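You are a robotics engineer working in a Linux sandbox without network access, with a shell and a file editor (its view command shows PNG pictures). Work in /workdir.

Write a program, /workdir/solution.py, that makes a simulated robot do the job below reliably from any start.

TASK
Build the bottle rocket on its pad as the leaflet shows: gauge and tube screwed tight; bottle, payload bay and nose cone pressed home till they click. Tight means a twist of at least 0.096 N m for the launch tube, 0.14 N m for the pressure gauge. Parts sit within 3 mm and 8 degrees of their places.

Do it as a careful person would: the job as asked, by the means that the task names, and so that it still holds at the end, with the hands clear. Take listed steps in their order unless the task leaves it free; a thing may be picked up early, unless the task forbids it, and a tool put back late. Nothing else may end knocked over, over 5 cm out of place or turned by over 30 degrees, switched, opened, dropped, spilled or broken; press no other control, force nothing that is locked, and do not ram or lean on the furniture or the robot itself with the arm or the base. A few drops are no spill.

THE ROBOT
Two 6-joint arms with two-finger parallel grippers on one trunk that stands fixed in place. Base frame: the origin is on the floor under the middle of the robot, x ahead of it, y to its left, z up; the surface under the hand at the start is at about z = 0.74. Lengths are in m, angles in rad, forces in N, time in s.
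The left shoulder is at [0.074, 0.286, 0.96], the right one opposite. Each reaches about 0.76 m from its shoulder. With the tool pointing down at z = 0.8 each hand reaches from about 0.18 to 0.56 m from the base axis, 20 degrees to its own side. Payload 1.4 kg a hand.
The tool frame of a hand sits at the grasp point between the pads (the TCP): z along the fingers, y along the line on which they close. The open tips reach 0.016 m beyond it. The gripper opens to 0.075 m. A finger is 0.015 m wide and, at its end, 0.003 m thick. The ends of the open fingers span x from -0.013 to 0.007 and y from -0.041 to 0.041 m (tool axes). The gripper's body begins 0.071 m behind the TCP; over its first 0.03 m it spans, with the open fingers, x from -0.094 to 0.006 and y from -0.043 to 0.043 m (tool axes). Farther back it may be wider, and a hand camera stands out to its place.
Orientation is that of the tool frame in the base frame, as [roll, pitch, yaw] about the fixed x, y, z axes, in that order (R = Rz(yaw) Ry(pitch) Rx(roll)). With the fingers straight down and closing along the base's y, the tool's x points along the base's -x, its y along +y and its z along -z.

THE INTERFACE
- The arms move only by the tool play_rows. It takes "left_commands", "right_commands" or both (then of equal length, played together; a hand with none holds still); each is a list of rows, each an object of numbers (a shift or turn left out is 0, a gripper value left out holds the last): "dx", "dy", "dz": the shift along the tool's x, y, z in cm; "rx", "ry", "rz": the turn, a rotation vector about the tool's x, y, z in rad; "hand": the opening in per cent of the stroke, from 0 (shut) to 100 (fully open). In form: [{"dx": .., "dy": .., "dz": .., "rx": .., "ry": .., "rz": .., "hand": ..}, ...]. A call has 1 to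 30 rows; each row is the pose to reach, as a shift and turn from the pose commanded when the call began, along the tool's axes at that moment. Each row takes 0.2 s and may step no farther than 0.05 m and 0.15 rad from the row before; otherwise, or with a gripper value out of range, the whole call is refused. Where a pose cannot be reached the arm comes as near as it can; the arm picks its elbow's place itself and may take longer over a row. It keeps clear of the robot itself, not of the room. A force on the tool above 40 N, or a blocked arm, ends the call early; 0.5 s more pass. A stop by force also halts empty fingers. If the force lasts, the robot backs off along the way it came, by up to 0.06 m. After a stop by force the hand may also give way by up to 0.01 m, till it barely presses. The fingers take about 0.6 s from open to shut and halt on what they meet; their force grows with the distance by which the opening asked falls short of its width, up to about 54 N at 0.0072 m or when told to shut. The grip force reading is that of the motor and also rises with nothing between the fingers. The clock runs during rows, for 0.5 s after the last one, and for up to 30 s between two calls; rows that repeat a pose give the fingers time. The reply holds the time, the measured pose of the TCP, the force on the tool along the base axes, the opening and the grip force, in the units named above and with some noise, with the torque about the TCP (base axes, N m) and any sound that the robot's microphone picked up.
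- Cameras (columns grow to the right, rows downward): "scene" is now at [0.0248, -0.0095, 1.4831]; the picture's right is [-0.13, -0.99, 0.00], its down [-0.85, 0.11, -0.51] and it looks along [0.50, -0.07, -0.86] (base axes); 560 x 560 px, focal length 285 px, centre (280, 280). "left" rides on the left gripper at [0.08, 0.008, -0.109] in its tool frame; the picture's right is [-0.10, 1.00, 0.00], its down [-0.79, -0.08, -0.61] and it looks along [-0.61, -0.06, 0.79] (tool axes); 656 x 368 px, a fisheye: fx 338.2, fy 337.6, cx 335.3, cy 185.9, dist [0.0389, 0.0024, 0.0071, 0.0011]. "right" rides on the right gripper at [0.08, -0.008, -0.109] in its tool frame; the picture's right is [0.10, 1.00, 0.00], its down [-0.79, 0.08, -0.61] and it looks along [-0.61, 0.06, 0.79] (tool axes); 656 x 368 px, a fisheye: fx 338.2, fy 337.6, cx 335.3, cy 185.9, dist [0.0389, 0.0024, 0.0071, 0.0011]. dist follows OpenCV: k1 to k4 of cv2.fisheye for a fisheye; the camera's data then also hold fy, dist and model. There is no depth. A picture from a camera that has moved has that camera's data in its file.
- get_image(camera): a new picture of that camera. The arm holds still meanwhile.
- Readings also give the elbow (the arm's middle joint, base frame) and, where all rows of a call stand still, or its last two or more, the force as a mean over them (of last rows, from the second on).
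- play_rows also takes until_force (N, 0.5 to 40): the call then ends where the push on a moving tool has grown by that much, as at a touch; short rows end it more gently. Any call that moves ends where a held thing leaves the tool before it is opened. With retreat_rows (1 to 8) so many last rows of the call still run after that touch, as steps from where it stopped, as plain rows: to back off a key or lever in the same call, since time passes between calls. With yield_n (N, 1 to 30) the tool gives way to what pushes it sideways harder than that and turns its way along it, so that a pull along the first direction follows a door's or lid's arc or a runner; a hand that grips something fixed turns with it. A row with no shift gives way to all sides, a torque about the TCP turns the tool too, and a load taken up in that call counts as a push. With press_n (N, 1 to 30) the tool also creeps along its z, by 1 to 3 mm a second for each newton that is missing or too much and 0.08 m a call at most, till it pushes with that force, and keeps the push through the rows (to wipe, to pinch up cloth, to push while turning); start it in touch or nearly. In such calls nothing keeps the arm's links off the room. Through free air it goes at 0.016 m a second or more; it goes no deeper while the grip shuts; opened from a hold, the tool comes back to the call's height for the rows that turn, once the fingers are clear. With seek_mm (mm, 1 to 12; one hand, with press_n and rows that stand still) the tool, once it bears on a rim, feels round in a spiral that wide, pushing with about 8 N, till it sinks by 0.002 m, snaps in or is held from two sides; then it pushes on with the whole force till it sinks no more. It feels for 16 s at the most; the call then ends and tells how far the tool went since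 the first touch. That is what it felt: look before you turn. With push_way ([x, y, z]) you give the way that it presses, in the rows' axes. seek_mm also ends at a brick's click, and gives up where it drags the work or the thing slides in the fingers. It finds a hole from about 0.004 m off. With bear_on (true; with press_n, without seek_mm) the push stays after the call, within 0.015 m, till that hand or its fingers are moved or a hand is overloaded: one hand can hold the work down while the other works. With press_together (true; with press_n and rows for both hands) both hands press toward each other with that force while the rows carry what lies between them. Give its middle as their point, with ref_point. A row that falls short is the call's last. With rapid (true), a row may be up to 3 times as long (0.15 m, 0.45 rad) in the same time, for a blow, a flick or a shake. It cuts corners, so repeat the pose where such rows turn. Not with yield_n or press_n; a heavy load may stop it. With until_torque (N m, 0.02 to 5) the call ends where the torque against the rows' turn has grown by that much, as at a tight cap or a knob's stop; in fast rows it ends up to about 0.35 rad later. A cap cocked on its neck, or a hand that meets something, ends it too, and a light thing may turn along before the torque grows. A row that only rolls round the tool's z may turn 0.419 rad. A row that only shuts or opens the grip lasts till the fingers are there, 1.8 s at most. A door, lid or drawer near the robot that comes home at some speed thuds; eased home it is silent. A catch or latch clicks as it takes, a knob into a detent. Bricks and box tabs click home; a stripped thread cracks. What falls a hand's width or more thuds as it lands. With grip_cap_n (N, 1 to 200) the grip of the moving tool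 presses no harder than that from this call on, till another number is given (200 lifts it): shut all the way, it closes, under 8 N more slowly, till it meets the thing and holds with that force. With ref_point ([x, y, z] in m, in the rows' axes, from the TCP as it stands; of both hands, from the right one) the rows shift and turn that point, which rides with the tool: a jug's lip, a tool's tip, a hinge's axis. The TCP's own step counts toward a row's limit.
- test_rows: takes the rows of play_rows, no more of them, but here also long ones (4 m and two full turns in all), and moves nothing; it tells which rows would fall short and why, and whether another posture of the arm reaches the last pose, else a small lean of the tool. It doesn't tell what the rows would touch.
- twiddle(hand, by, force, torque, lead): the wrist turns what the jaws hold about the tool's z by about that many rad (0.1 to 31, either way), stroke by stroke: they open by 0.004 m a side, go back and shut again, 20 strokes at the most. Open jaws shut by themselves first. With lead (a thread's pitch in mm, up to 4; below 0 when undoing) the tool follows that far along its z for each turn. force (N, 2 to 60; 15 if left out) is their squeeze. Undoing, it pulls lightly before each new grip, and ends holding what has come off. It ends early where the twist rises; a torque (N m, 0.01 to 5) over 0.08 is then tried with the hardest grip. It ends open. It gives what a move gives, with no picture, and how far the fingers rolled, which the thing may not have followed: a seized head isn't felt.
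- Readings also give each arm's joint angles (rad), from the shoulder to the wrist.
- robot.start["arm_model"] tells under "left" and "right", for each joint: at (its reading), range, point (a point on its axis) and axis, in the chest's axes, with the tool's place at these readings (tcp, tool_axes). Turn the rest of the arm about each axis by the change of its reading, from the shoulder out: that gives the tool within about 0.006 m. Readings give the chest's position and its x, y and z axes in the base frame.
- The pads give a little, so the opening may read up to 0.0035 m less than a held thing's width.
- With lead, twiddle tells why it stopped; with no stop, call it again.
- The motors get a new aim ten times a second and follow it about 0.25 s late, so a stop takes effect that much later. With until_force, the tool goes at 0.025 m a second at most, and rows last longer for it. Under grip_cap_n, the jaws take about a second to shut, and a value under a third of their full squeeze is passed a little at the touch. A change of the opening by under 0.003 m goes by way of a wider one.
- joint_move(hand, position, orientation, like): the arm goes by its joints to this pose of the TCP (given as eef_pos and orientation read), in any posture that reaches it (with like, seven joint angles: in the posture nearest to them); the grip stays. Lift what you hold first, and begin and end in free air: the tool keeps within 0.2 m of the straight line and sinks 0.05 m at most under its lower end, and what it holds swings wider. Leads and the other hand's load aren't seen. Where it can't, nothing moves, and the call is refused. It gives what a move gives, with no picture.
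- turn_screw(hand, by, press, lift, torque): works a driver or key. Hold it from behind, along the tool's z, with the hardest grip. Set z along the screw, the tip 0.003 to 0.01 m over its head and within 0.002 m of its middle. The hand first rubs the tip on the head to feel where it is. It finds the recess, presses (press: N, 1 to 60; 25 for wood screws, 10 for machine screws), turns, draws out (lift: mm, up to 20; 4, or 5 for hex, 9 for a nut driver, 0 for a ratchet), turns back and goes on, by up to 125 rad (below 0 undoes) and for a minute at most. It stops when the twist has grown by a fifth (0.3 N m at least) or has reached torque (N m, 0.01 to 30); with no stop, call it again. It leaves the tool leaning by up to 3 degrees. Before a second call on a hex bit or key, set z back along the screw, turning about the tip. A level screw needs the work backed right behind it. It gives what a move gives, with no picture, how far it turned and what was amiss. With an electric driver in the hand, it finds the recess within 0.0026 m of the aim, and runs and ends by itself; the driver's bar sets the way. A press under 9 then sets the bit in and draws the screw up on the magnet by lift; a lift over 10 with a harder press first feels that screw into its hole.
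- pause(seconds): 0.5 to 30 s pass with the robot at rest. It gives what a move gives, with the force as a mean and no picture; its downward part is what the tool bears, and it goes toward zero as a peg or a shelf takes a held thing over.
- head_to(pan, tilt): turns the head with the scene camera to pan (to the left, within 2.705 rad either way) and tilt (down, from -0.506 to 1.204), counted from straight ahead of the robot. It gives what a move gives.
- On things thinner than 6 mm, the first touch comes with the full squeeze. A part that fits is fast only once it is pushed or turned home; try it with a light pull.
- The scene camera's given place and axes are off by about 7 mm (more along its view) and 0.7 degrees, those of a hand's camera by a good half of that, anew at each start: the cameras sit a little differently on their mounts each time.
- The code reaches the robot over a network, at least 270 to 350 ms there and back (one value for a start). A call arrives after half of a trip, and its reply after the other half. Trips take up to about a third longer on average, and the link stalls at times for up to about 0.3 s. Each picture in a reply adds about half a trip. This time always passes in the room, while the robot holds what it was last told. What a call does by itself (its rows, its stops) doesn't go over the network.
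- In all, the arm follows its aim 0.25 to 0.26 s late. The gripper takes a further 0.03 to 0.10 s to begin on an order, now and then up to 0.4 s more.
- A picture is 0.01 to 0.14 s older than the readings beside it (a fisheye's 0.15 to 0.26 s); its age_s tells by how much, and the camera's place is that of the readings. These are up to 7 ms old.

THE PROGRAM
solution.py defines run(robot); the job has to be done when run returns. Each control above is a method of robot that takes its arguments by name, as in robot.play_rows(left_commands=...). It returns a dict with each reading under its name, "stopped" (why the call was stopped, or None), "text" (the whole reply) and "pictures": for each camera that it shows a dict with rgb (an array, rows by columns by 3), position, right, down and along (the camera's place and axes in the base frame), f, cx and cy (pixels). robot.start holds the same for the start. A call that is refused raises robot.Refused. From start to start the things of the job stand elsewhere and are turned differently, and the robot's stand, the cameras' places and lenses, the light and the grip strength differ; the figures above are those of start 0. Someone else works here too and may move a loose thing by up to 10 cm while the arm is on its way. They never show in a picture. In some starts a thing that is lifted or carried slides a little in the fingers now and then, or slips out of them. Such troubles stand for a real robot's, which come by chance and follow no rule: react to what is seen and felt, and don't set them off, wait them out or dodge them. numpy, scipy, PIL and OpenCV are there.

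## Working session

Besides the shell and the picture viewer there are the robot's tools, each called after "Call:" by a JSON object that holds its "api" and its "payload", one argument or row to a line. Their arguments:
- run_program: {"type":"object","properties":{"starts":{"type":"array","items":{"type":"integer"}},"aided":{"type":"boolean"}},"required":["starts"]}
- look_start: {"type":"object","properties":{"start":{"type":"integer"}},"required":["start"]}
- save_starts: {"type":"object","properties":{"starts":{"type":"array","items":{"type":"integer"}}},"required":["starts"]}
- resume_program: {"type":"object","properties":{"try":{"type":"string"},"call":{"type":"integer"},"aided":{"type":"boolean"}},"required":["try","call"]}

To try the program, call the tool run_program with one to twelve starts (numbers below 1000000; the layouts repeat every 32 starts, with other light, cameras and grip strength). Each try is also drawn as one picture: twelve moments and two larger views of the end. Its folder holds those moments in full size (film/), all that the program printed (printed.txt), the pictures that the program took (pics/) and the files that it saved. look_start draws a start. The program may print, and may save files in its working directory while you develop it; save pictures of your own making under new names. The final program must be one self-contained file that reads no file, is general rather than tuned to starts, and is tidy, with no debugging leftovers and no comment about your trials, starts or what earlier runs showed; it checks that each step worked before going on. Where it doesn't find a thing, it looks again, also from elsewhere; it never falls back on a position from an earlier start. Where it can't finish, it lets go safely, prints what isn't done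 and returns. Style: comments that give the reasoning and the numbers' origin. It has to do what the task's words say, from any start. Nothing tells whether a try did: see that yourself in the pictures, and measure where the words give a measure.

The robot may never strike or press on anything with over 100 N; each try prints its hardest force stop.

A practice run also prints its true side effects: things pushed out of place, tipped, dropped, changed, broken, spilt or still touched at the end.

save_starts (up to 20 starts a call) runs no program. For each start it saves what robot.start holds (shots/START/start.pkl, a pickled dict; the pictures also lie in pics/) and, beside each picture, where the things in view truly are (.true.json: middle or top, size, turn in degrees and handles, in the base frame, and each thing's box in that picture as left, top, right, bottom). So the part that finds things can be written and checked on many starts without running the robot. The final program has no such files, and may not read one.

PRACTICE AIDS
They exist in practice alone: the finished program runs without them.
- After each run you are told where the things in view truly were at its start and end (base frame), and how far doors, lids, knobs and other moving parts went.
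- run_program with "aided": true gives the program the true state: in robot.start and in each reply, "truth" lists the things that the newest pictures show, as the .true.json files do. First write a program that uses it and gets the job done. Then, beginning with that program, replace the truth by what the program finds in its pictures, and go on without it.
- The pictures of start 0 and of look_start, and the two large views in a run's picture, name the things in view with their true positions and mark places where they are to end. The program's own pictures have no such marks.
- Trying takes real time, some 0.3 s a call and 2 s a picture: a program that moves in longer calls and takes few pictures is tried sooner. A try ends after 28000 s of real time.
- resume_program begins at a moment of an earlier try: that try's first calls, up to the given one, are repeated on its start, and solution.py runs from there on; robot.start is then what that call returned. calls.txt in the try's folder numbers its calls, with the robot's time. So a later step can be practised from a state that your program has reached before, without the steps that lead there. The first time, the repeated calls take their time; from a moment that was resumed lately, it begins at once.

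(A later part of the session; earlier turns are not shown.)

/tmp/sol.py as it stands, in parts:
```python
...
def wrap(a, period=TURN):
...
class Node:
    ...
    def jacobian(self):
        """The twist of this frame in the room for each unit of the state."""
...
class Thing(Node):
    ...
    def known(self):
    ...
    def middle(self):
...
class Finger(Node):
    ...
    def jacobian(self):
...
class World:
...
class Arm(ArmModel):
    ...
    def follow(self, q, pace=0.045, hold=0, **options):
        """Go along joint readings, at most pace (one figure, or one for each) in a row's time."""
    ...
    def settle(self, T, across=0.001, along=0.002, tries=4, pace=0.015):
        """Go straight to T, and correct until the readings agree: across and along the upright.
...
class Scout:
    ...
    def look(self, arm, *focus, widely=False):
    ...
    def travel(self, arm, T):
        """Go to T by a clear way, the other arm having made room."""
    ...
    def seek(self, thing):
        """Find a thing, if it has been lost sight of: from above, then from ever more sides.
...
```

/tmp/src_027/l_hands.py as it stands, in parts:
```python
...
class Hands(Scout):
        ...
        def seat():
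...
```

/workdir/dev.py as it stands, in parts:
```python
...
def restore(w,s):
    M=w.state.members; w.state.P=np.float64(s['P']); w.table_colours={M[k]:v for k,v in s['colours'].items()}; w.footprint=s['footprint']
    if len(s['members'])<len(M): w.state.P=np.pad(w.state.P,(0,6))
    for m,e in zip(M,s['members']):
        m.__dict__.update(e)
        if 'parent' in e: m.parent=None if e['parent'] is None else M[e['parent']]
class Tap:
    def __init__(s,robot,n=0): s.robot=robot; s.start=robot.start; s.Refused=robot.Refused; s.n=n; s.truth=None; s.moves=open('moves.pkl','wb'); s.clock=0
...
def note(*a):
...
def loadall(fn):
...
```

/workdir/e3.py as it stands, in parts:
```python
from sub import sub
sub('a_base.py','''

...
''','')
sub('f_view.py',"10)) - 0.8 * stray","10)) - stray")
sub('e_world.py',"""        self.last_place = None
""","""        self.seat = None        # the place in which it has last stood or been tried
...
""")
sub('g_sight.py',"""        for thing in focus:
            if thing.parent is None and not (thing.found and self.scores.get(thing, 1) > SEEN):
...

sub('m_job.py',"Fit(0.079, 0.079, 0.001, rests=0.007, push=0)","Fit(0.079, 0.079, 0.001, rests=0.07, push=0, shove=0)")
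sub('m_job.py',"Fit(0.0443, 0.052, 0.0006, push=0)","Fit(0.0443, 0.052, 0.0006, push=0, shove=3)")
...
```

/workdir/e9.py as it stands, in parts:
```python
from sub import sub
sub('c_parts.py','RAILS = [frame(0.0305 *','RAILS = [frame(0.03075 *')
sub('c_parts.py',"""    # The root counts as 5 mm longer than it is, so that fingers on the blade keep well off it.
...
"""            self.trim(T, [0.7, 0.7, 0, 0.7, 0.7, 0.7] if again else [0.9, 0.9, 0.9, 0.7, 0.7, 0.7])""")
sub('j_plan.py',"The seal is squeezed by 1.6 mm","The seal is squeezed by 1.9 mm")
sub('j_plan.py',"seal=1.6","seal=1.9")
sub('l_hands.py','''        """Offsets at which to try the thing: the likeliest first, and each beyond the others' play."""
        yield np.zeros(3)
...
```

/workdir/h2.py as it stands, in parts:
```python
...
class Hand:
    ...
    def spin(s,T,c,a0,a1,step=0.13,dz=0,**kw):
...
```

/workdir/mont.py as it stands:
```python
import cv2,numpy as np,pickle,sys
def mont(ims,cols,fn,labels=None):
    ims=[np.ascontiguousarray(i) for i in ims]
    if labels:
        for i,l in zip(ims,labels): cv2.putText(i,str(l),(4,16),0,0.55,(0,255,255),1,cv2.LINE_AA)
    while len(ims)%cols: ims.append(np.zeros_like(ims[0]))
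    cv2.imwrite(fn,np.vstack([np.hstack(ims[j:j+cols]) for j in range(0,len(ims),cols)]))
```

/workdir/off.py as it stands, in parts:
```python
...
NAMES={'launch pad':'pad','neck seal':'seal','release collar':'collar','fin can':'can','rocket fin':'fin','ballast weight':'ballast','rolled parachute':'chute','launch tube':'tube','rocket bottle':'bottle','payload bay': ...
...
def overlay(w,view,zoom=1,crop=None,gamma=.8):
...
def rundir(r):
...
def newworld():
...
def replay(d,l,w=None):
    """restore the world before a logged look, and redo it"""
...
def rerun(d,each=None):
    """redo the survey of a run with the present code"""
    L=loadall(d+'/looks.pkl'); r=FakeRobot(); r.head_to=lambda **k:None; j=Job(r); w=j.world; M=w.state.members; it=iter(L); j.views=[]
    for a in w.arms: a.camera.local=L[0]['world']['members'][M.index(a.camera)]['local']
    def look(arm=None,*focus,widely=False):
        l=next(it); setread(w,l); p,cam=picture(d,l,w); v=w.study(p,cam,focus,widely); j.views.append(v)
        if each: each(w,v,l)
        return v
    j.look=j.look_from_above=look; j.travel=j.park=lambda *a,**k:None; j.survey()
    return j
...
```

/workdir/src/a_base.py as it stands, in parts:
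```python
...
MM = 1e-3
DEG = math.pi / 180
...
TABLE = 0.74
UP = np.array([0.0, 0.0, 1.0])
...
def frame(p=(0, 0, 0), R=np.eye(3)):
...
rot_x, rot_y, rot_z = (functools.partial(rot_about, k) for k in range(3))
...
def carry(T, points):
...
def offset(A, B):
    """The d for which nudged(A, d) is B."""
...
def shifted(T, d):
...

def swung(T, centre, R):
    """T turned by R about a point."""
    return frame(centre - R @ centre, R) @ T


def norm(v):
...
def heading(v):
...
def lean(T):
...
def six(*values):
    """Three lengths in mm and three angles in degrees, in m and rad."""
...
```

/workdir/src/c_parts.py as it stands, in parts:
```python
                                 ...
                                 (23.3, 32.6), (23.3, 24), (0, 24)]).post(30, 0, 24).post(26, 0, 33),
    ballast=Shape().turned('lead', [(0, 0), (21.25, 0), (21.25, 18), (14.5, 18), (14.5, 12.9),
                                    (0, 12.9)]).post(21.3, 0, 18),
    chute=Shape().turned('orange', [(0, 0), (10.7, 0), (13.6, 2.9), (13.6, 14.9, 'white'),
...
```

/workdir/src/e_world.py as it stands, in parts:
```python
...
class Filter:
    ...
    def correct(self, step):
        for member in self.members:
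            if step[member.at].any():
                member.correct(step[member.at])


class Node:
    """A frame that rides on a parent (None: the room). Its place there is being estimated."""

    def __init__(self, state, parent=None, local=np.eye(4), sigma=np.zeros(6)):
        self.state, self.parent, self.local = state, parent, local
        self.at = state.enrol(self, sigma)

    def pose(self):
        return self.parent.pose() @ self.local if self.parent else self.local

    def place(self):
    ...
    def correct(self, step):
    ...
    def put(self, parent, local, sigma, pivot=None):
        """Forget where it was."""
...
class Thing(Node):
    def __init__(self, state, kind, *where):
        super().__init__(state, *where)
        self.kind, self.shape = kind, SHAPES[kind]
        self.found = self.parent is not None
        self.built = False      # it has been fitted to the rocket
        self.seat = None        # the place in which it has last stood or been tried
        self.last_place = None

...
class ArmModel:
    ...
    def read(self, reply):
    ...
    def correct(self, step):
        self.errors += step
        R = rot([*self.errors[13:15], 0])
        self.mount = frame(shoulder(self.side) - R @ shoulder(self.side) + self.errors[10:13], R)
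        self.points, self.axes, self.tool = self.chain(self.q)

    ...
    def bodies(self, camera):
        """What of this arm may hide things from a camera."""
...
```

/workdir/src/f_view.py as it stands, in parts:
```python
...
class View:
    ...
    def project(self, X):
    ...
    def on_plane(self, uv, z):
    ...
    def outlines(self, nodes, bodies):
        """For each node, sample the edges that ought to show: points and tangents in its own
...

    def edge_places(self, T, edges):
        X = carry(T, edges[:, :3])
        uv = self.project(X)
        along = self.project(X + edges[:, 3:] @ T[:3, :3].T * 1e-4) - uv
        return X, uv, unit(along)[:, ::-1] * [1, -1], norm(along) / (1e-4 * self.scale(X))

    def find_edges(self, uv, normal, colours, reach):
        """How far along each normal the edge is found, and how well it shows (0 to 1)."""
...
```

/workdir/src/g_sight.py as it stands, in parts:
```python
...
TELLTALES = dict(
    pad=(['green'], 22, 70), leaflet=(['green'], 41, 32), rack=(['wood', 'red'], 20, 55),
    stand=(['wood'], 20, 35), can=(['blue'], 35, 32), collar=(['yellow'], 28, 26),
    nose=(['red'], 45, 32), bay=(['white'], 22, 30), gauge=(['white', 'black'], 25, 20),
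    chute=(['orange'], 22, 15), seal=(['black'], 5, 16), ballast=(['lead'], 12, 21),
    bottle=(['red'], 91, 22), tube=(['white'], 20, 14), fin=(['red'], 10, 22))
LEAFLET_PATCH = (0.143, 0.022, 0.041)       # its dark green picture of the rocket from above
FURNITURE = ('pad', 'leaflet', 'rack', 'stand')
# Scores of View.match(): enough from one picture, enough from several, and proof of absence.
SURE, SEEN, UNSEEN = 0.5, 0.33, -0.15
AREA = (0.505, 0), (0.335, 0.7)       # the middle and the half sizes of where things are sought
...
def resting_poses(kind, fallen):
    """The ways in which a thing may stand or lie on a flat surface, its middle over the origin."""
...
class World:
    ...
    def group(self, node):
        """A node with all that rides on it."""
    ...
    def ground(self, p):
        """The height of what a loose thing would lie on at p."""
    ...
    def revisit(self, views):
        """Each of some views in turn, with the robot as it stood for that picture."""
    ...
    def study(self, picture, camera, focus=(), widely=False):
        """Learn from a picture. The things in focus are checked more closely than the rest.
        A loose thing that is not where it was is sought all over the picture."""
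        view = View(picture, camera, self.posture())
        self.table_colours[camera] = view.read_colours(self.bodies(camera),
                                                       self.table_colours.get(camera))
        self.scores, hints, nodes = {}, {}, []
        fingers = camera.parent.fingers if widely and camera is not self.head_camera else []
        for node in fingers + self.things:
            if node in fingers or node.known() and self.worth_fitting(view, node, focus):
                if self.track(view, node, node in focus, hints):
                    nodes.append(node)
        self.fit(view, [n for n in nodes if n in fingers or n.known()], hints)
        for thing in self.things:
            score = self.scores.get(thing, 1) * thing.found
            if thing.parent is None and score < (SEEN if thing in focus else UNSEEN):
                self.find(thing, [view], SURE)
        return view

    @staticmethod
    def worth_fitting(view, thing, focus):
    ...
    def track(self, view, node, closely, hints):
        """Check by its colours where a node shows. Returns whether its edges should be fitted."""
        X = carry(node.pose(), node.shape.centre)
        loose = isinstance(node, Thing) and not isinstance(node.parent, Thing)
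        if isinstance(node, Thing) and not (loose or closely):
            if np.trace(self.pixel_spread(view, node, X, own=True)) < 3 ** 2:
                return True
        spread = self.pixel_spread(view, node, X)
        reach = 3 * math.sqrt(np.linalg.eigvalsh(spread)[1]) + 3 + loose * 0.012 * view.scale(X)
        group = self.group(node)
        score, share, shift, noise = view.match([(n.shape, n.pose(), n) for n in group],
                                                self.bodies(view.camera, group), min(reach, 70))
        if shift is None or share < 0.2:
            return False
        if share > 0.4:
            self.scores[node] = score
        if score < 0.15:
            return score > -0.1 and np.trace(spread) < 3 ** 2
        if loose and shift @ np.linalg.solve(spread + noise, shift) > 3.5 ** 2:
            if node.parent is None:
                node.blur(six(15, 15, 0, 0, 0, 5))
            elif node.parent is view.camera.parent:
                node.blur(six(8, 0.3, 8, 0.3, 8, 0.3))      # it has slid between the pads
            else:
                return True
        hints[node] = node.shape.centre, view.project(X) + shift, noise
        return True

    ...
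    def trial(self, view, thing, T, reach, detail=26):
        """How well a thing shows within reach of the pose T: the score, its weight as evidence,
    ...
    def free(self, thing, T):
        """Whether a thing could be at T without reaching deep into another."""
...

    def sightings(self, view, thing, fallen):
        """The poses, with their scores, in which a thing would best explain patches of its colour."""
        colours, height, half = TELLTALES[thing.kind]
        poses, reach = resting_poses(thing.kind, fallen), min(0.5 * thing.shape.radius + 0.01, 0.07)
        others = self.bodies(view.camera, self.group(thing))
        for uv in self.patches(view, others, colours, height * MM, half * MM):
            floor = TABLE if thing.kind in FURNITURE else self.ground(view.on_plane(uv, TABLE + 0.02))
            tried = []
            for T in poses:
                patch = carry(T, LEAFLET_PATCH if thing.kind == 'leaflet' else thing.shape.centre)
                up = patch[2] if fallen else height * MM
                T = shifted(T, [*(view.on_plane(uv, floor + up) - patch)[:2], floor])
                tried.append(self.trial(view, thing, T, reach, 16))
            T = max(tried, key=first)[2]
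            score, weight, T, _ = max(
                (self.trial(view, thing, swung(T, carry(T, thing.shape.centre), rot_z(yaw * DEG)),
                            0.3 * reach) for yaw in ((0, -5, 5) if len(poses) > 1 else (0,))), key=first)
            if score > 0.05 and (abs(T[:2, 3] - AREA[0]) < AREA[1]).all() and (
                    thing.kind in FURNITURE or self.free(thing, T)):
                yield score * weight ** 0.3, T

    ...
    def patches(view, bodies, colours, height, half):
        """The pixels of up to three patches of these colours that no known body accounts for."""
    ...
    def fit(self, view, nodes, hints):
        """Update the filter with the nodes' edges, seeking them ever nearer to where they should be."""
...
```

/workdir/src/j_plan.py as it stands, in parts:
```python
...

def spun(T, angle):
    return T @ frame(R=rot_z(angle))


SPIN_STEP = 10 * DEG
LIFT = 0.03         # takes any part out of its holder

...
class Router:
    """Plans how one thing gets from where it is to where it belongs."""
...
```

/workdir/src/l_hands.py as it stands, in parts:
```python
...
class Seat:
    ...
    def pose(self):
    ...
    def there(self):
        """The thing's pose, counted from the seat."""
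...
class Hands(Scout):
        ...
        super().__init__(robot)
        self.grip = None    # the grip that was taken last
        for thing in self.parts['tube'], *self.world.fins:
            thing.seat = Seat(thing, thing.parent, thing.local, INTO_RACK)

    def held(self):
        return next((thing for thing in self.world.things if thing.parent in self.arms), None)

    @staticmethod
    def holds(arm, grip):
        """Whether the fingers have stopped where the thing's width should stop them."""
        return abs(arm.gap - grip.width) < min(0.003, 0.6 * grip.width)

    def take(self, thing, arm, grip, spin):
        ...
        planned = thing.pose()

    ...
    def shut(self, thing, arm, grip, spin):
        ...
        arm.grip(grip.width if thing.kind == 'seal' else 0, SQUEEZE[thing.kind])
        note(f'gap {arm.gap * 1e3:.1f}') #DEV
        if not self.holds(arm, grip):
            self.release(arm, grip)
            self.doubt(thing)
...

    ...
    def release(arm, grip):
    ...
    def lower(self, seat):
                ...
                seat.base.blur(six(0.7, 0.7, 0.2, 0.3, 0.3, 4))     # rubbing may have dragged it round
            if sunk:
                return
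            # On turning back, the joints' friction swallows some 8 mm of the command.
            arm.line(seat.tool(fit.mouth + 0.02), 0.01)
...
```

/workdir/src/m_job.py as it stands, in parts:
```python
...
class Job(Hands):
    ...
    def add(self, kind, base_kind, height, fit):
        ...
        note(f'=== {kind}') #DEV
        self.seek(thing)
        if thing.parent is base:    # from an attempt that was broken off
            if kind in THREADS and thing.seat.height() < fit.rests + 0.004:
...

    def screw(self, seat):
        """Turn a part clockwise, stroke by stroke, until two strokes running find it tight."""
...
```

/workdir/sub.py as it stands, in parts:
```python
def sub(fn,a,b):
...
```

View /workdir/v/a.png

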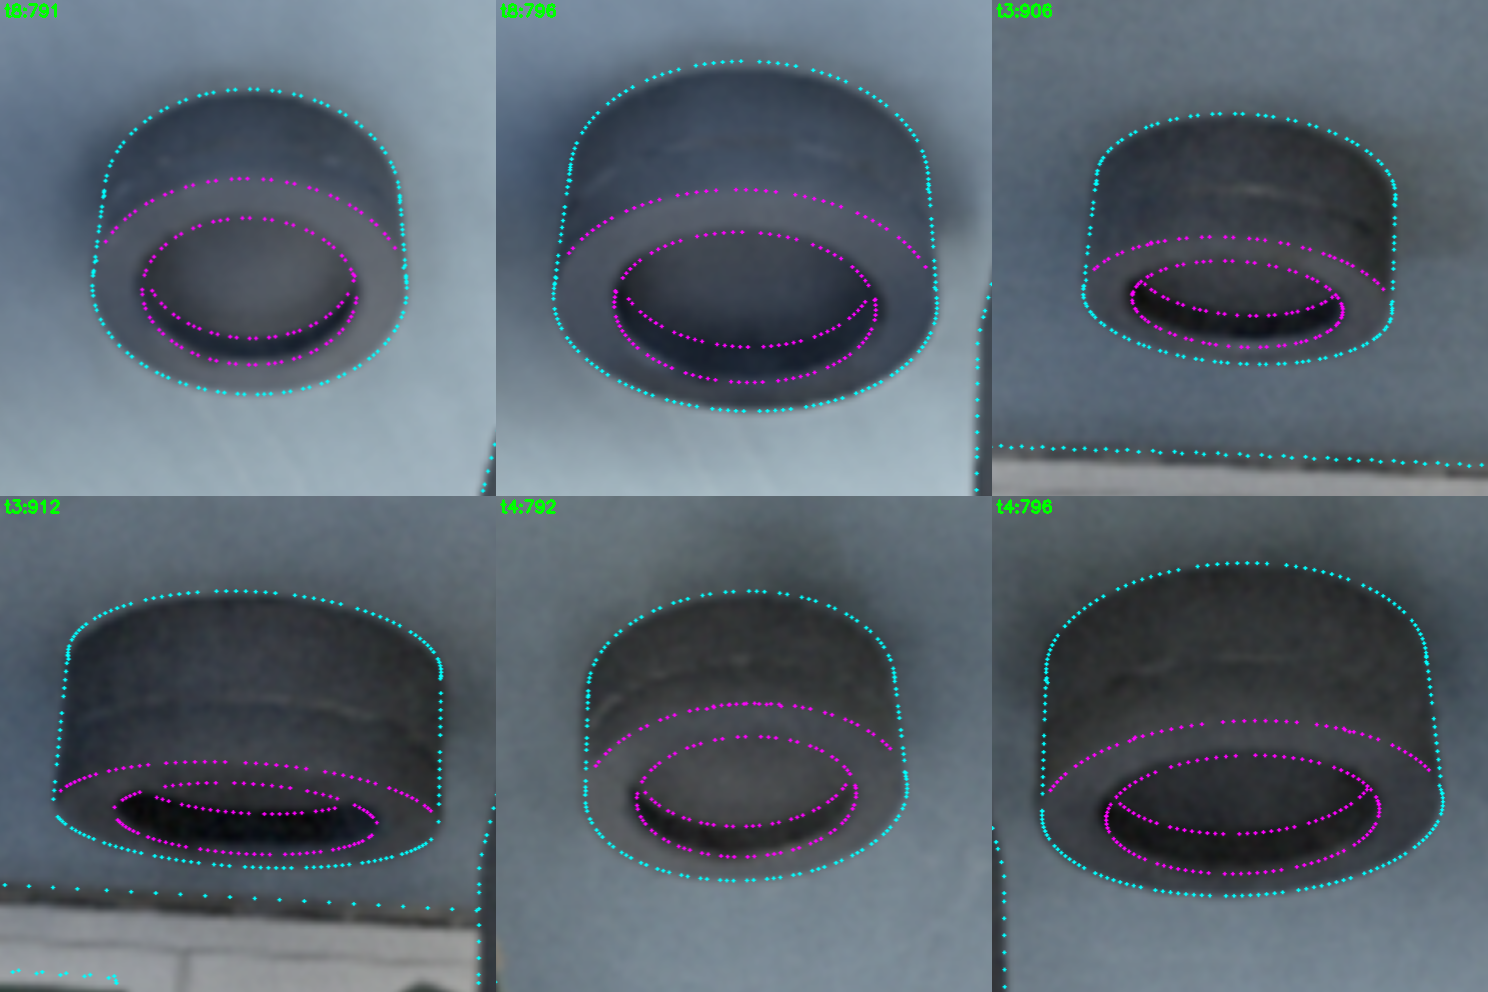

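```bash
cd /workdir; cat > e10.py <<'EOF'
from sub import sub
sub('c_parts.py',"""[(0, 0), (21.25, 0), (21.25, 18), (14.5, 18), (14.5, 12.9),
                                    (0, 12.9)])""","""[(0, 0), (21.25, 0), (21.25, 18), (14.5, 18, 'black'),
                                    (14.5, 12.9, 'lead'), (0, 12.9)])""")
sub('e_world.py','''                member.correct(step[member.at])

''','''                member.correct(step[member.at])

    @contextlib.contextmanager
    def supposing(self):
        """What is changed or learnt in here is forgotten afterwards."""
        P, saved = self.P.copy(), [dict(vars(member)) for member in self.members]
        yield
        self.P = P
        for member, fields in zip(self.members, saved):
            vars(member).update(fields)

''')
sub('e_world.py',"self.errors += step","self.errors = self.errors + step")
sub('e_world.py',"""        self.seat = None  ""","""        self.touched = False    # it has been between the fingers, and so may have fallen over
        self.seat = None  """)
sub('f_view.py','''    def edge_places(self, T, edges):''','''    def support(self, node, bodies):
        """For each sample of a node's edges, how much better than by chance an edge shows just there."""
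        edges, colours, _ = self.outlines([node], bodies)[node]
        if len(edges) < 6:
            return np.zeros(1)
        _, uv, normal, _ = self.edge_places(node.pose(), edges)
        miss, quality = self.find_edges(uv, normal, colours, 2)
        return quality / (1 + miss ** 2) - 0.1

    def edge_places(self, T, edges):''')
s=open('src/g_sight.py').read()
a=s.index('    def sightings('); b=s.index('    @staticmethod\n    def patches(')
s=s[:a]+'''    def ways_to_rest(self, view, thing, uv, fallen):
        """Scores and poses in which a thing might show about a pixel: the best first, and each
        unlike those before it."""
        poses, reach = resting_poses(thing.kind, fallen), min(0.5 * thing.shape.radius + 0.01, 0.07)
        floor = TABLE if thing.kind in FURNITURE else self.ground(view.on_plane(uv, TABLE + 0.02))
        tried, given = [], []
        for T in poses:
            patch = carry(T, LEAFLET_PATCH if thing.kind == 'leaflet' else thing.shape.centre)
            up = patch[2] if fallen else TELLTALES[thing.kind][1] * MM
            T = shifted(T, [*(view.on_plane(uv, floor + up) - patch)[:2], floor])
            tried.append(self.trial(view, thing, T, reach, 16))
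        for _, _, T, _ in sorted(tried, key=first, reverse=True):
            alike = [norm(offset(T, P)[3:]) for P in given if abs(P[2, 2] - T[2, 2]) < 0.2]
            if len(alike) < 3 and min(alike, default=9) > 25 * DEG:
                given.append(T)
                score, weight, T, _ = max(
                    (self.trial(view, thing, swung(T, carry(T, thing.shape.centre), rot_z(yaw * DEG)), 0.3 * reach)
                     for yaw in ((0, -5, 5) if len(poses) > 1 else (0,))), key=first)
                yield score * weight ** 0.3, T

    def sightings(self, view, thing, fallen):
        """The poses, with their scores, in which a thing would best explain patches of its colour."""
        colours, height, half = TELLTALES[thing.kind]
        for uv in self.patches(view, self.bodies(view.camera, self.group(thing)), colours, height * MM, half * MM):
            score, T = next(self.ways_to_rest(view, thing, uv, fallen))
            if score > 0.05 and (abs(T[:2, 3] - AREA[0]) < AREA[1]).all() and (
                    thing.kind in FURNITURE or self.free(thing, T)):
                yield score, T

    def poll(self, thing, T, views):
        """The mean score of a pose in some views, and each view's trial."""
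        votes = [self.trial(view, thing, T, 0.008) for view in self.revisit(views)]
        scores, weights = np.array([vote[:2] for vote in votes]).T
        return scores @ weights / (weights.sum() + 0.1), votes

    def find(self, thing, views, needed=SEEN, fallen=True):
        """Put a thing where some views agree best that it is, if they do agree on a place."""
        haunts = thing.seat.haunts() if thing.seat and not thing.found else []
        poses = [thing.pose()] * thing.found + [thing.seat.base.pose() @ local for local in haunts]
        polls = [self.poll(thing, T, views) for T in poses]
        if max(map(first, polls), default=0) < SURE + 0.1:
            for _, T in sorted((sighting for view in self.revisit(views)
                                for sighting in self.sightings(view, thing, fallen)), key=first)[::-1]:
                apart = [norm(offset(T, P) / six(15, 15, 15, 30, 30, 30)) for P in poses]
                if len(poses) < 6 and min(apart, default=9) > 1:
                    poses.append(T)
                    polls.append(self.poll(thing, T, views))
        score, votes = max(polls, key=first, default=(-1, None))
        self.polls = [(round(float(s), 2), T[:2, 3].round(2).tolist()) for (s, _), T in zip(polls, poses)] #DEV
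        if thing.kind == 'leaflet':
            needed *= 0.5       # its print and the wall behind it cost it half of its score
        if score < needed or thing.found and score < polls[0][0] + 0.1:
            return
        best = list(map(first, polls)).index(score)
        if best < len(haunts):
            self.anchor(thing, thing.seat.base, haunts[best], six(3, 3, 4, 8, 8, 4), views)
        else:
            ranked = sorted(zip(views, votes), key=lambda p: p[1][0] * p[1][1], reverse=True)
            T = ranked[0][1][2]
            if fallen:
                T = self.which_way_up(thing, T, [view for view, _ in ranked[:4]])
            self.set_down(thing, T, views)
            self.footprint.append(thing.place()[:2])
        self.scores[thing] = score

    def anchor(self, thing, base, local, sigma, views):
        """Place a thing afresh and fit it to some views. Returns how much of its edges shows in them."""
        thing.put(base, local, sigma, carry(local, thing.shape.centre))
        thing.found, support = True, 0
        for view, (score, _, _, hint) in zip(self.revisit(views), self.poll(thing, thing.pose(), views)[1]):
            if score > SEEN / 2 or hint and thing.kind in PALE:
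                self.fit(view, self.group(thing), {thing: hint} if score > SEEN / 2 else {})
                support += view.support(thing, self.bodies(view.camera)).sum()
        return support

    def set_down(self, thing, T, views):
        """As anchor(), for a loose thing that rests about as T has it."""
        upright = abs(T[2, 2]) > 0.999
        if not upright or len(resting_poses(thing.kind, False)) > 1:
            T = max((swung(T, carry(T, thing.shape.centre), rot_z(yaw * DEG)) for yaw in (0, -3, 3, -7, 7)),
                    key=lambda T: self.poll(thing, T, views)[0])
        return self.anchor(thing, None, T, six(30, 30, 0.1, 0, 0, 8) if upright else six(30, 30, 2, 4, 4, 12), views)

    def which_way_up(self, thing, T, views, to_beat=None):
        """Colours tell well where a thing is, but edges tell better how it lies. Returns the way of
        resting about T whose edges show best; None if none does better than to_beat."""
        options = [] if to_beat else [T]
        for view in self.revisit(views[:1]):
            uv = view.project(carry(T, thing.shape.centre))
            options += [P for _, P in self.ways_to_rest(view, thing, uv, True)]
        merits = []
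        for P in options:
            with self.state.supposing():
                merits.append(self.set_down(thing, P, views) * (1 + (P[2, 2] > 0.9) * (0.1 if thing.touched else 1)))
        self.merits = [(round(lean(P) / DEG), round(heading(P[:3, 2]) / DEG), round(self.poll(thing, P, views)[0], 2), round(float(m))) for P, m in zip(options, merits)] #DEV
        return None if to_beat and max(merits) < to_beat else options[np.argmax(merits)]

    def scrutinise(self, view, thing):
        """Settle by its edges what the colours leave in doubt about a thing that is seen from close by."""
        support = view.support(thing, self.bodies(view.camera))
        to_beat = 1.3 * max(support.sum(), 5)
        if thing.touched and thing.parent is None:
            T = self.which_way_up(thing, thing.pose(), [view], to_beat)
            if T is not None:
                self.set_down(thing, T, [view])
                self.scores[thing] = self.poll(thing, thing.pose(), [view])[0]
        elif thing.kind == 'can' and thing.parent not in self.arms and support.mean() < 0.2:
            # The fit can't find the rails from more than about 8 degrees off.
            merits, sigma = {}, six(1.5, 1.5, 0.3, 0.3, 0.3, 5)
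            for turn in (-30, -20, -10, 10, 20, 30, 45):
                with self.state.supposing():
                    merits[turn] = self.anchor(thing, thing.parent, spun(thing.local, turn * DEG), sigma, [view])
            turn = max(merits, key=merits.get)
            note('  can turn', round(support.sum()), {k: round(m) for k, m in merits.items()}) #DEV
            if merits[turn] > to_beat:
                self.anchor(thing, thing.parent, spun(thing.local, turn * DEG), sigma, [view])
        if thing.kind in PALE:
            support = view.support(thing, self.bodies(view.camera))
            if len(support) > 20:
                self.scores[thing] = max(self.scores.get(thing, -1), 2.5 * (support.mean() - 0.03))

'''+s[b:]
open('src/g_sight.py','w').write(s)
sub('g_sight.py','''        for thing in self.things:
            score = self.scores.get(thing, 1) * thing.found
            if thing.parent is None and score < (SEEN if thing in focus else UNSEEN):
                self.find(thing, [view], SURE)
''','''        for thing in self.things:
            if thing in focus and thing in nodes:
                self.scrutinise(view, thing)
            score = self.scores.get(thing, 1) * thing.found
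            if thing.parent is None and score < (SEEN if thing in focus else UNSEEN):
                self.find(thing, [view], SURE, thing.touched)
''')
sub('g_sight.py','''            return score > -0.1 and np.trace(spread) < 3 ** 2''','''            return score > -0.1 and (np.trace(spread) < 3 ** 2 or closely and node.kind in PALE)''')
sub('g_sight.py','''FURNITURE = ('pad', 'leaflet', 'rack', 'stand')
''','''FURNITURE = ('pad', 'leaflet', 'rack', 'stand')
PALE = ('tube', 'bay')      # on their shaded side these have the table's colour
''')
sub('j_plan.py','''def spun(T, angle):
    return T @ frame(R=rot_z(angle))


''','')
sub('a_base.py','''def swung(T, centre, R):''','''def spun(T, angle):
    """T turned about its own z."""
    return T @ frame(R=rot_z(angle))


def swung(T, centre, R):''')
sub('l_hands.py','''        note(f'gap {arm.gap * 1e3:.1f}') #DEV
''','''        note(f'gap {arm.gap * 1e3:.1f}') #DEV
        thing.touched = True
''')
sub('l_hands.py','''            if sunk:
                return
''','''            if sunk or not seat.base:
                return
''')
sub('m_job.py','''        self.seek(thing)
        if thing.parent is base:    #''','''        if kind == 'seal' and thing.seat and thing.seat.base is base and not thing.found:
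            self.comb(thing.seat)
        self.seek(thing)
        if thing.parent is base:    #''')
sub('m_job.py','''    def screw(self, seat):''','''    def comb(self, seat):
        """Run the fingers down both sides of the tube, in case the seal hangs askew on it."""
        note('=== comb') #DEV
        router = Router(self.world, seat.thing)
        station = router.station(seat.pose() @ frame(0.015 * UP), seat.base, seat.fit)
        costs = station.cost + [grip.cost for grip in router.grips]
        i, j = np.unravel_index(costs.argmin(), costs.shape)
        arm, grip = self.arms[i], router.grips[j]

        def aim(height):
            return spun(seat.pose() @ frame(height * UP), station.spin[i, j]) @ grip.pose

        arm.opening = 0.025     # between the tube's 20 mm and the seal's 33
        self.travel(arm, aim(seat.fit.clear + 0.03))
        self.look(arm, seat.base)
        arm.settle(aim(seat.fit.clear + 0.012))
        arm.follow(arm.reach([aim(height) for height in np.linspace(seat.fit.clear, 0.015, 8)]), 0.005, until_force=12)
        self.release(arm, grip)

    def screw(self, seat):''')
sub('dev.py',"""        m.__dict__.update(e)
""","""        m.__dict__.update(e)
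        if isinstance(m,Thing) and 'touched' not in e: m.touched=False
""")
EOF
python3 e10.py; python3 build.py; cat sv2.py; tail -40 sv2.out | cut -c1-200
```

```text
2740 lines
exec(open('/workdir/off.py').read())
from multiprocessing import Pool
def one(d):
    i=int(d.split('start')[1]); j=rerun(d); w=j.world
    return {k:sorted([x[0] for x in p],reverse=True)[:2] for k,p in j.polls.items()}
ds=[d for p in sys.argv[1:] for d in sorted(glob.glob(f'/workdir/runs/{p}*'))]
with Pool(2) as P: R=[r for r in P.map(one,ds,1) if r]
for k in R[0]: print(k,sorted(r[k][0] for r in R if r.get(k))[:8],'rivals',sorted((r[k][1] for r in R if len(r.get(k,[]))>1),reverse=True)[:4])
pad [0.87, 0.88, 0.89, 0.9, 0.9, 0.9, 0.91, 0.91] rivals []
leaflet [0.04, 0.04, 0.1, 0.13, 0.14, 0.19, 0.19, 0.23] rivals [0.34, 0.33, 0.3, 0.3]
rack [0.81, 0.82, 0.82, 0.83, 0.83, 0.84, 0.84, 0.84] rivals []
stand [0.75, 0.8, 0.81, 0.82, 0.83, 0.83, 0.86, 0.87] rivals []
can [0.92, 0.93, 0.93, 0.93, 0.93, 0.93, 0.93, 0.94] rivals []
collar [0.64, 0.82, 0.83, 0.85, 0.89, 0.9, 0.91, 0.91] rivals [0.57]
nose [0.93, 0.94, 0.94, 0.95, 0.95, 0.95, 0.95, 0.95] rivals []
bay [0.65, 0.73, 0.75, 0.8, 0.8, 0.81, 0.83, 0.83] rivals [0.78, 0.6, 0.57, 0.48]
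gauge [0.63, 0.66, 0.67, 0.69, 0.7, 0.71, 0.71, 0.71] rivals [0.62, 0.61, 0.6, 0.6]
chute [0.53, 0.6, 0.68, 0.69, 0.69, 0.69, 0.7, 0.7] rivals [0.53, -0.26, -0.28, -0.28]
seal [0.53, 0.55, 0.65, 0.66, 0.7, 0.7, 0.7, 0.71] rivals [0.66, 0.45, 0.44, 0.43]
ballast [0.21, 0.57, 0.63, 0.63, 0.66, 0.67, 0.67, 0.69] rivals [0.35, 0.35, 0.33, 0.28]
bottle [0.58, 0.6, 0.6, 0.6, 0.6, 0.61, 0.61, 0.63] rivals [0.11, 0.08, -0.23, -0.24]
```

```bash
cd /workdir; export OMP_NUM_THREADS=1 OPENBLAS_NUM_THREADS=1; cat > rp.py <<'EOF'
# replay looks with the present code: rp.py [touched] RUN:n,n ...
exec(open('/workdir/off.py').read())
def note(*a): print('   ',*a)
for a in sys.argv[1:]:
    if a=='touched': continue
    r,ns=a.split(':'); d=rundir(r); L={l['n']:l for l in loadall(d+'/looks.pkl')}
    for n in map(int,ns.split(',')):
        l=L[n]; w=newworld()
        if 'touched' in sys.argv:
            for k in l['focus']: l['world']['members'][k]['touched']=True
        t0=time.process_time(); w.merits=None; w,v=replay(d,l,w); s=f'{r}:{n} {time.process_time()-t0:.1f}s'
        for k in l['focus']:
            t=w.state.members[k]; c=[x for x in l['truth'] or [] if NAMES.get(x['name'])==t.kind]
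            if c:
                x=min(c,key=lambda x:norm(t.middle()-x['centre'])); s+=f" | {t.kind} sc {w.scores.get(t,np.nan):.2f} sup {v.support(t,w.bodies(v.camera)).mean() if t.known() else 0:.2f} e{((t.middle()-x['centre'])*1e3).round()} tilt {lean(t.pose())/DEG:.0f}/{x['tilt']} yaw {heading(t.pose()[:3,0])/DEG:.0f}/{x['yaw']}"
        print(s,w.merits or '')
EOF
python3 rp.py 030_start8:339,345 030_start12:329,335 029_start3:513,520 030_start3:409,415; python3 rp.py touched 030_start4:712,720,726,741,749,757,761,792,796 030_start8:791,796 030_start3:906,912 030_start12:868,970,972,974,980
```

```text
      can turn 11 {-30: 29, -20: 13, -10: 16, 10: 22, 20: 17, 30: 16, 45: 6}
030_start8:339 0.6s | can sc 0.94 sup 0.17 e[-4.  3.  0.] tilt 0/0 yaw 37/-24.0 
      can turn 7 {-30: 16, -20: 14, -10: 12, 10: 11, 20: 14, 30: 5, 45: 10}
030_start8:345 0.5s | can sc 0.92 sup 0.10 e[-4.  3.  1.] tilt 0/0 yaw 38/-24.0 
      can turn 19 {-30: 20, -20: 9, -10: 30, 10: 24, 20: 31, 30: 21, 45: 12}
030_start12:329 0.5s | can sc 0.95 sup 0.16 e[11.  0.  0.] tilt 0/0 yaw 21/1.0 
030_start12:335 0.1s | can sc 0.98 sup 0.25 e[11. -0.  0.] tilt 0/0 yaw 1/1.0 
029_start3:513 0.1s | can sc 0.98 sup 0.26 e[-3.  0.  0.] tilt 0/0 yaw 16/106.0 
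029_start3:520 0.1s | can sc 0.96 sup 0.22 e[-3.  0.  0.] tilt 0/0 yaw 16/106.0 
030_start3:409 0.1s | can sc 0.96 sup 0.24 e[-4.  0.  0.] tilt 0/0 yaw 17/106.0 
      can turn 26 {-30: 26, -20: 41, -10: 26, 10: 28, 20: 14, 30: 17, 45: 22}
030_start3:415 0.6s | can sc 0.98 sup 0.24 e[-3.  1.  0.] tilt 0/0 yaw -4/106.0 
030_start4:712 0.7s | bay sc 0.51 sup 0.23 e[-2.  1.  0.] tilt 0/0 yaw -5/-82.0 [(90, 85, np.float64(0.35), 18), (180, -95, np.float64(0.41), 28), (90, -75, np.float64(0.39), 9), (0, 0, np.float64(0.41), 91), (90, 125, np.float64(0.39), 23)]
030_start4:720 0.7s | bay sc 0.70 sup 0.25 e[1. 2. 0.] tilt 0/0 yaw 0/-82.0 [(180, -85, np.float64(0.68), 31), (0, 0, np.float64(0.7), 121), (90, -65, np.float64(0.6), 16), (90, 115, np.float64(0.6), 12), (90, 55, np.float64(0.59), 19)]
030_start4:726 0.7s | bay sc 0.69 sup 0.28 e[-2. -0.  0.] tilt 0/0 yaw 5/-81.0 [(0, 0, np.float64(0.68), 135), (180, -85, np.float64(0.64), 27), (90, -115, np.float64(0.57), 5), (90, 115, np.float64(0.59), 11), (90, -55, np.float64(0.56), 12)]
030_start4:741 0.6s | bay sc 0.48 sup 0.22 e[-1.  2.  0.] tilt 0/0 yaw 5/-112.0 [(180, -85, np.float64(0.23), 20), (0, 0, np.float64(0.22), 75), (90, -15, np.float64(0.0), 0), (90, 90, np.float64(0.18), 5), (90, -65, np.float64(0.18), 9)]
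030_start4:749 0.9s | bay sc 0.17 sup 0.07 e[-5.  2.  0.] tilt 180/0 yaw 0/-112.0 [(180, -90, np.float64(0.17), 10), (0, 0, np.float64(0.11), -12), (90, -85, np.float64(0.0), 0), (90, -55, np.float64(0.0), 0), (90, -5, np.float64(0.0), 0)]
030_start4:757 0.5s | bay sc 0.56 sup 0.25 e[-2.  1.  0.] tilt 0/0 yaw 2/-80.0 [(0, 0, np.float64(0.49), 117), (180, -95, np.float64(0.46), 41), (90, -55, np.float64(0.38), 13), (90, 105, np.float64(0.38), 13), (90, -85, np.float64(0.36), 7)]
030_start4:761 0.6s | bay sc 0.44 sup 0.15 e[2. 7. 0.] tilt 0/0 yaw -6/-80.0 [(180, -95, np.float64(0.43), 19), (0, 0, np.float64(0.45), 65), (90, -45, np.float64(0.29), -3), (90, 115, np.float64(0.31), 10), (90, -145, np.float64(0.25), -1)]
030_start4:792 0.6s | ballast sc 0.79 sup 0.30 e[-6. -2. -0.] tilt 0/0 yaw 6/-4.0 [(180, -90, np.float64(0.78), 74), (0, 0, np.float64(0.78), 89), (90, -30, np.float64(0.56), 12), (90, 150, np.float64(0.55), 8), (90, 35, np.float64(0.51), 10)]
030_start4:796 0.6s | ballast sc 0.85 sup 0.22 e[-5. -2. -0.] tilt 0/0 yaw 14/-4.0 [(180, -85, np.float64(0.8), 78), (0, 0, np.float64(0.78), 77), (90, -145, np.float64(0.3), 7), (90, 30, np.float64(0.3), 2), (90, -25, np.float64(0.34), 5)]
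030_start8:791 0.7s | ballast sc 0.80 sup 0.33 e[-4. -0. -0.] tilt 0/0 yaw 6/-124.0 [(180, -95, np.float64(0.75), 79), (0, 0, np.float64(0.73), 90), (90, 30, np.float64(0.68), 15), (90, -155, np.float64(0.64), 14), (90, 75, np.float64(0.62), 20)]
030_start8:796 0.7s | ballast sc 0.78 sup 0.23 e[-4. -0. -0.] tilt 0/0 yaw 6/-124.0 [(180, -95, np.float64(0.71), 71), (0, 0, np.float64(0.71), 80), (90, 30, np.float64(0.48), 12), (90, 105, np.float64(0.49), -3), (90, -155, np.float64(0.48), 3)]
030_start3:906 0.7s | ballast sc 0.82 sup 0.29 e[ 2.  1. -0.] tilt 0/0 yaw 5/126.0 [(180, -95, np.float64(0.76), 80), (0, 0, np.float64(0.74), 88), (90, 65, np.float64(0.28), 11), (90, -115, np.float64(0.28), 10), (90, -65, np.float64(0.25), 16)]
030_start3:912 0.6s | ballast sc 0.84 sup 0.26 e[ 2.  1. -0.] tilt 0/0 yaw -1/126.0 [(0, 0, np.float64(0.77), 94), (180, -90, np.float64(0.77), 84), (90, -65, np.float64(0.17), 11), (90, 85, np.float64(0.1), 6), (90, -35, np.float64(0.13), 0)]
030_start12:868 2.6s | fin sc 0.76 sup 0.48 e[ 8. -1.  1.] tilt 90/90 yaw 6/6.0 [(0, 0, np.float64(0.76), 1), (0, 0, np.float64(0.76), 11), (90, -85, np.float64(0.88), 107), (90, 10, np.float64(0.79), 40), (90, -135, np.float64(0.69), 37), (0, 0, np.float64(0.54), 1), (0, 0, np.float64(0.5), -9)]
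030_start12:970 2.1s | fin sc 0.76 sup 0.45 e[ 8. -2. -0.] tilt 88/90 yaw 6/6.0 [(0, 0, np.float64(0.75), 26), (0, 0, np.float64(0.76), 26), (90, -85, np.float64(0.9), 122), (90, 5, np.float64(0.76), 48), (0, 0, np.float64(0.64), 25), (0, 0, np.float64(0.53), 6), (90, -130, np.float64(0.56), 69)]
030_start12:972 1.1s | fin sc 0.91 sup 0.48 e[ 8. -2.  1.] tilt 90/90 yaw 6/6.0 [(90, -85, np.float64(0.88), 114), (90, 10, np.float64(0.76), 53), (0, 0, np.float64(0.77), 3), (90, -130, np.float64(0.66), 35), (0, 0, np.float64(0.47), -3), (0, 0, np.float64(0.42), -12)]
030_start12:974 1.3s | fin sc 0.89 sup 0.48 e[ 9. -1.  1.] tilt 89/90 yaw 6/6.0 [(90, 15, np.float64(0.78), 31), (90, -85, np.float64(0.88), 127), (0, 0, np.float64(0.76), 34), (90, -125, np.float64(0.57), 62), (0, 0, np.float64(0.61), 14), (0, 0, np.float64(0.4), 0)]
030_start12:980 1.3s | fin sc 0.89 sup 0.41 e[ 8. -1.  1.] tilt 90/90 yaw 6/6.0 [(90, 10, np.float64(0.77), 66), (0, 0, np.float64(0.41), 15), (90, -75, np.float64(0.82), 113), (90, -130, np.float64(0.52), 54), (0, 0, np.float64(0.35), 0), (0, 0, np.float64(0.18), -12)]
```

```bash
cd /workdir; export OMP_NUM_THREADS=1 OPENBLAS_NUM_THREADS=1; cat > cy.py <<'EOF'
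# the can's yaw as logged, against the truth, through a run
exec(open('/workdir/off.py').read())
for r in sys.argv[1:]:
    d=rundir(r); w=newworld(); out=[]
    for l in loadall(d+'/looks.pkl'):
        c=[x for x in l['truth'] or [] if NAMES.get(x['name'])=='can']
        restore(w,l['world']); t=w.parts['can']
        if c and t.known():
            J=t.jacobian()[5]; e=wrap(heading(t.pose()[:3,0])/DEG-c[0]['yaw'],90)
            s=f"{e:.0f}~{math.sqrt(J@w.state.P@J)/DEG:.0f}"+('h' if t.parent in w.arms else 's' if t.parent else '')
            if not out or out[-1].split(':')[1]!=s: out.append(f"{l['n']}:{s}")
    print(r,' '.join(out)[:1500])
EOF
python3 cy.py 030_start8 030_start12 030_start3 030_start4 029_start3
```

```text
030_start8 6:-0~1 8:1~1 10:0~1 19:0~0 351:-0~1h 359:-0~0h 363:0~0h 378:0~2s 379:-0~1s 386:0~1s 397:0~0s 444:-1~0s 463:1~0s 536:-1~0s 554:-1~2s 556:0~1s 561:1~0s 572:0~0s 611:0~2s 613:-0~1s 628:-0~0s 697:2~0s
030_start12 6:-2~1 8:-0~1 21:0~0 339:0~1h 341:-1~0h 347:-0~0h 365:0~2s 366:-0~1s 388:-0~0s 392:0~0s 402:-0~0s 477:-2~0s 515:-3~0s 532:-4~0s 557:-5~0s 572:-4~0s 588:-5~0s 722:-11~0s 737:-13~0s 755:-15~0s 768:-14~0s 784:-13~0s 799:-15~0s 829:-17~0s 876:-16~0s 882:-13~0s 897:-6~2s 900:-4~1s 910:-2~0s 918:-1~2s 920:-1~1s 925:-0~0s 931:0~0s 936:-0~0s 948:-2~0s 996:-3~2s 998:-1~1s 1004:-1~0s 1153:-0~0s 1156:-1~0s 1204:-0~0s
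030_start3 6:2~1 8:1~1 19:0~0 21:1~0 421:1~1h 429:0~0h 443:-0~2s 444:-0~1s 463:0~2s 465:1~1s 483:1~0s 556:-0~0s 578:0~2s 581:0~1s 586:0~0s 595:0~2s 597:0~1s 609:0~0s 611:1~0s 615:0~0s 704:1~2s 706:1~1s 711:0~0s 721:1~0s 797:-0~0s 817:-0~2s 820:-0~1s 828:0~0s 842:-0~0s
030_start4 6:1~1 8:0~1 12:-0~1 19:-0~0 27:0~0 29:-0~0 353:-0~1h 355:0~0h 361:1~0h 380:1~2s 381:1~0s 384:1~1s 397:0~2s 400:0~1s 416:-0~1s 417:0~0s 434:1~0s 521:1~2s 524:1~1s 539:0~0s 544:1~0s 560:-2~0s 561:-1~0s 576:-1~2s 579:1~1s 594:0~0s 595:1~0s 632:-0~0s 649:0~2s 651:0~1s 657:0~0s 708:-1~0s 720:-0~0s
029_start3 6:2~1 8:1~1 12:0~1 19:0~0 23:1~0 71:0~0 528:0~1h 530:-0~0h 536:0~0h 551:0~2s 552:0~1s 560:-1~1s 569:-1~2s 571:0~1s 589:1~0s 593:0~0s 624:-1~0s 642:-0~0s 705:-1~0s 749:-0~0s 759:1~0s 770:2~0s 791:3~0s 810:3~2s 813:2~1s 819:1~0s 844:0~0s 866:-1~0s 972:0~0s 976:1~0s 987:4~0s 1004:9~0s 1014:11~0s 1044:10~0s 1056:11~0s 1059:12~0s 1082:11~0s 1129:10~0s 1148:8~0s 1166:4~0s 1199:-3~0s 1220:1~0s 1259:3~0s 1262:10~0s
```

```bash
cd /workdir; export OMP_NUM_THREADS=1 OPENBLAS_NUM_THREADS=1; cat > t.py <<'EOF'
exec(open('/workdir/off.py').read())
World.scrutinise=lambda *a:None
ims=[]
for r,n in(('030_start8',339),('030_start8',345),('030_start3',415)):
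    d=rundir(r); l=[l for l in loadall(d+'/looks.pkl') if l['n']==n][0]
    w=newworld(); restore(w,l['world']); t=w.parts['can']; y0=heading(t.pose()[:3,0])/DEG; p0=t.place().copy()
    w,v=replay(d,l); t=w.parts['can']; u=v.project(t.middle()); print(y0,heading(t.pose()[:3,0])/DEG,(t.place()-p0)*1e3,[x for x in l['truth'] if x['name']=='fin can'])
    im=cv2.getRectSubPix(overlay(w,v,2.5,gamma=.7),(560,560),tuple(map(float,u*2.5)))
    ims.append(im)
cv2.imwrite('v/a.png',np.hstack(ims))
EOF
python3 t.py
```

```text
66.1827882467591 66.1946616606643 [-0.   -0.03  0.  ] [{'name': 'fin can', 'centre': [0.267, 0.237, 0.771], 'size': [0.076, 0.076, 0.063], 'yaw': -24.0, 'tilt': 0, 'foot_top_z': [0.74, 0.803]}]
66.19466166084756 66.19946382519926 [-0.01 -0.    0.  ] [{'name': 'fin can', 'centre': [0.267, 0.237, 0.771], 'size': [0.076, 0.076, 0.063], 'yaw': -24.0, 'tilt': 0, 'foot_top_z': [0.74, 0.803]}]
16.50438145850955 16.509439381872475 [-0.03  0.02  0.  ] [{'name': 'fin can', 'centre': [0.27, 0.224, 0.771], 'size': [0.076, 0.076, 0.063], 'yaw': 106.0, 'tilt': 0, 'foot_top_z': [0.74, 0.803]}]
```

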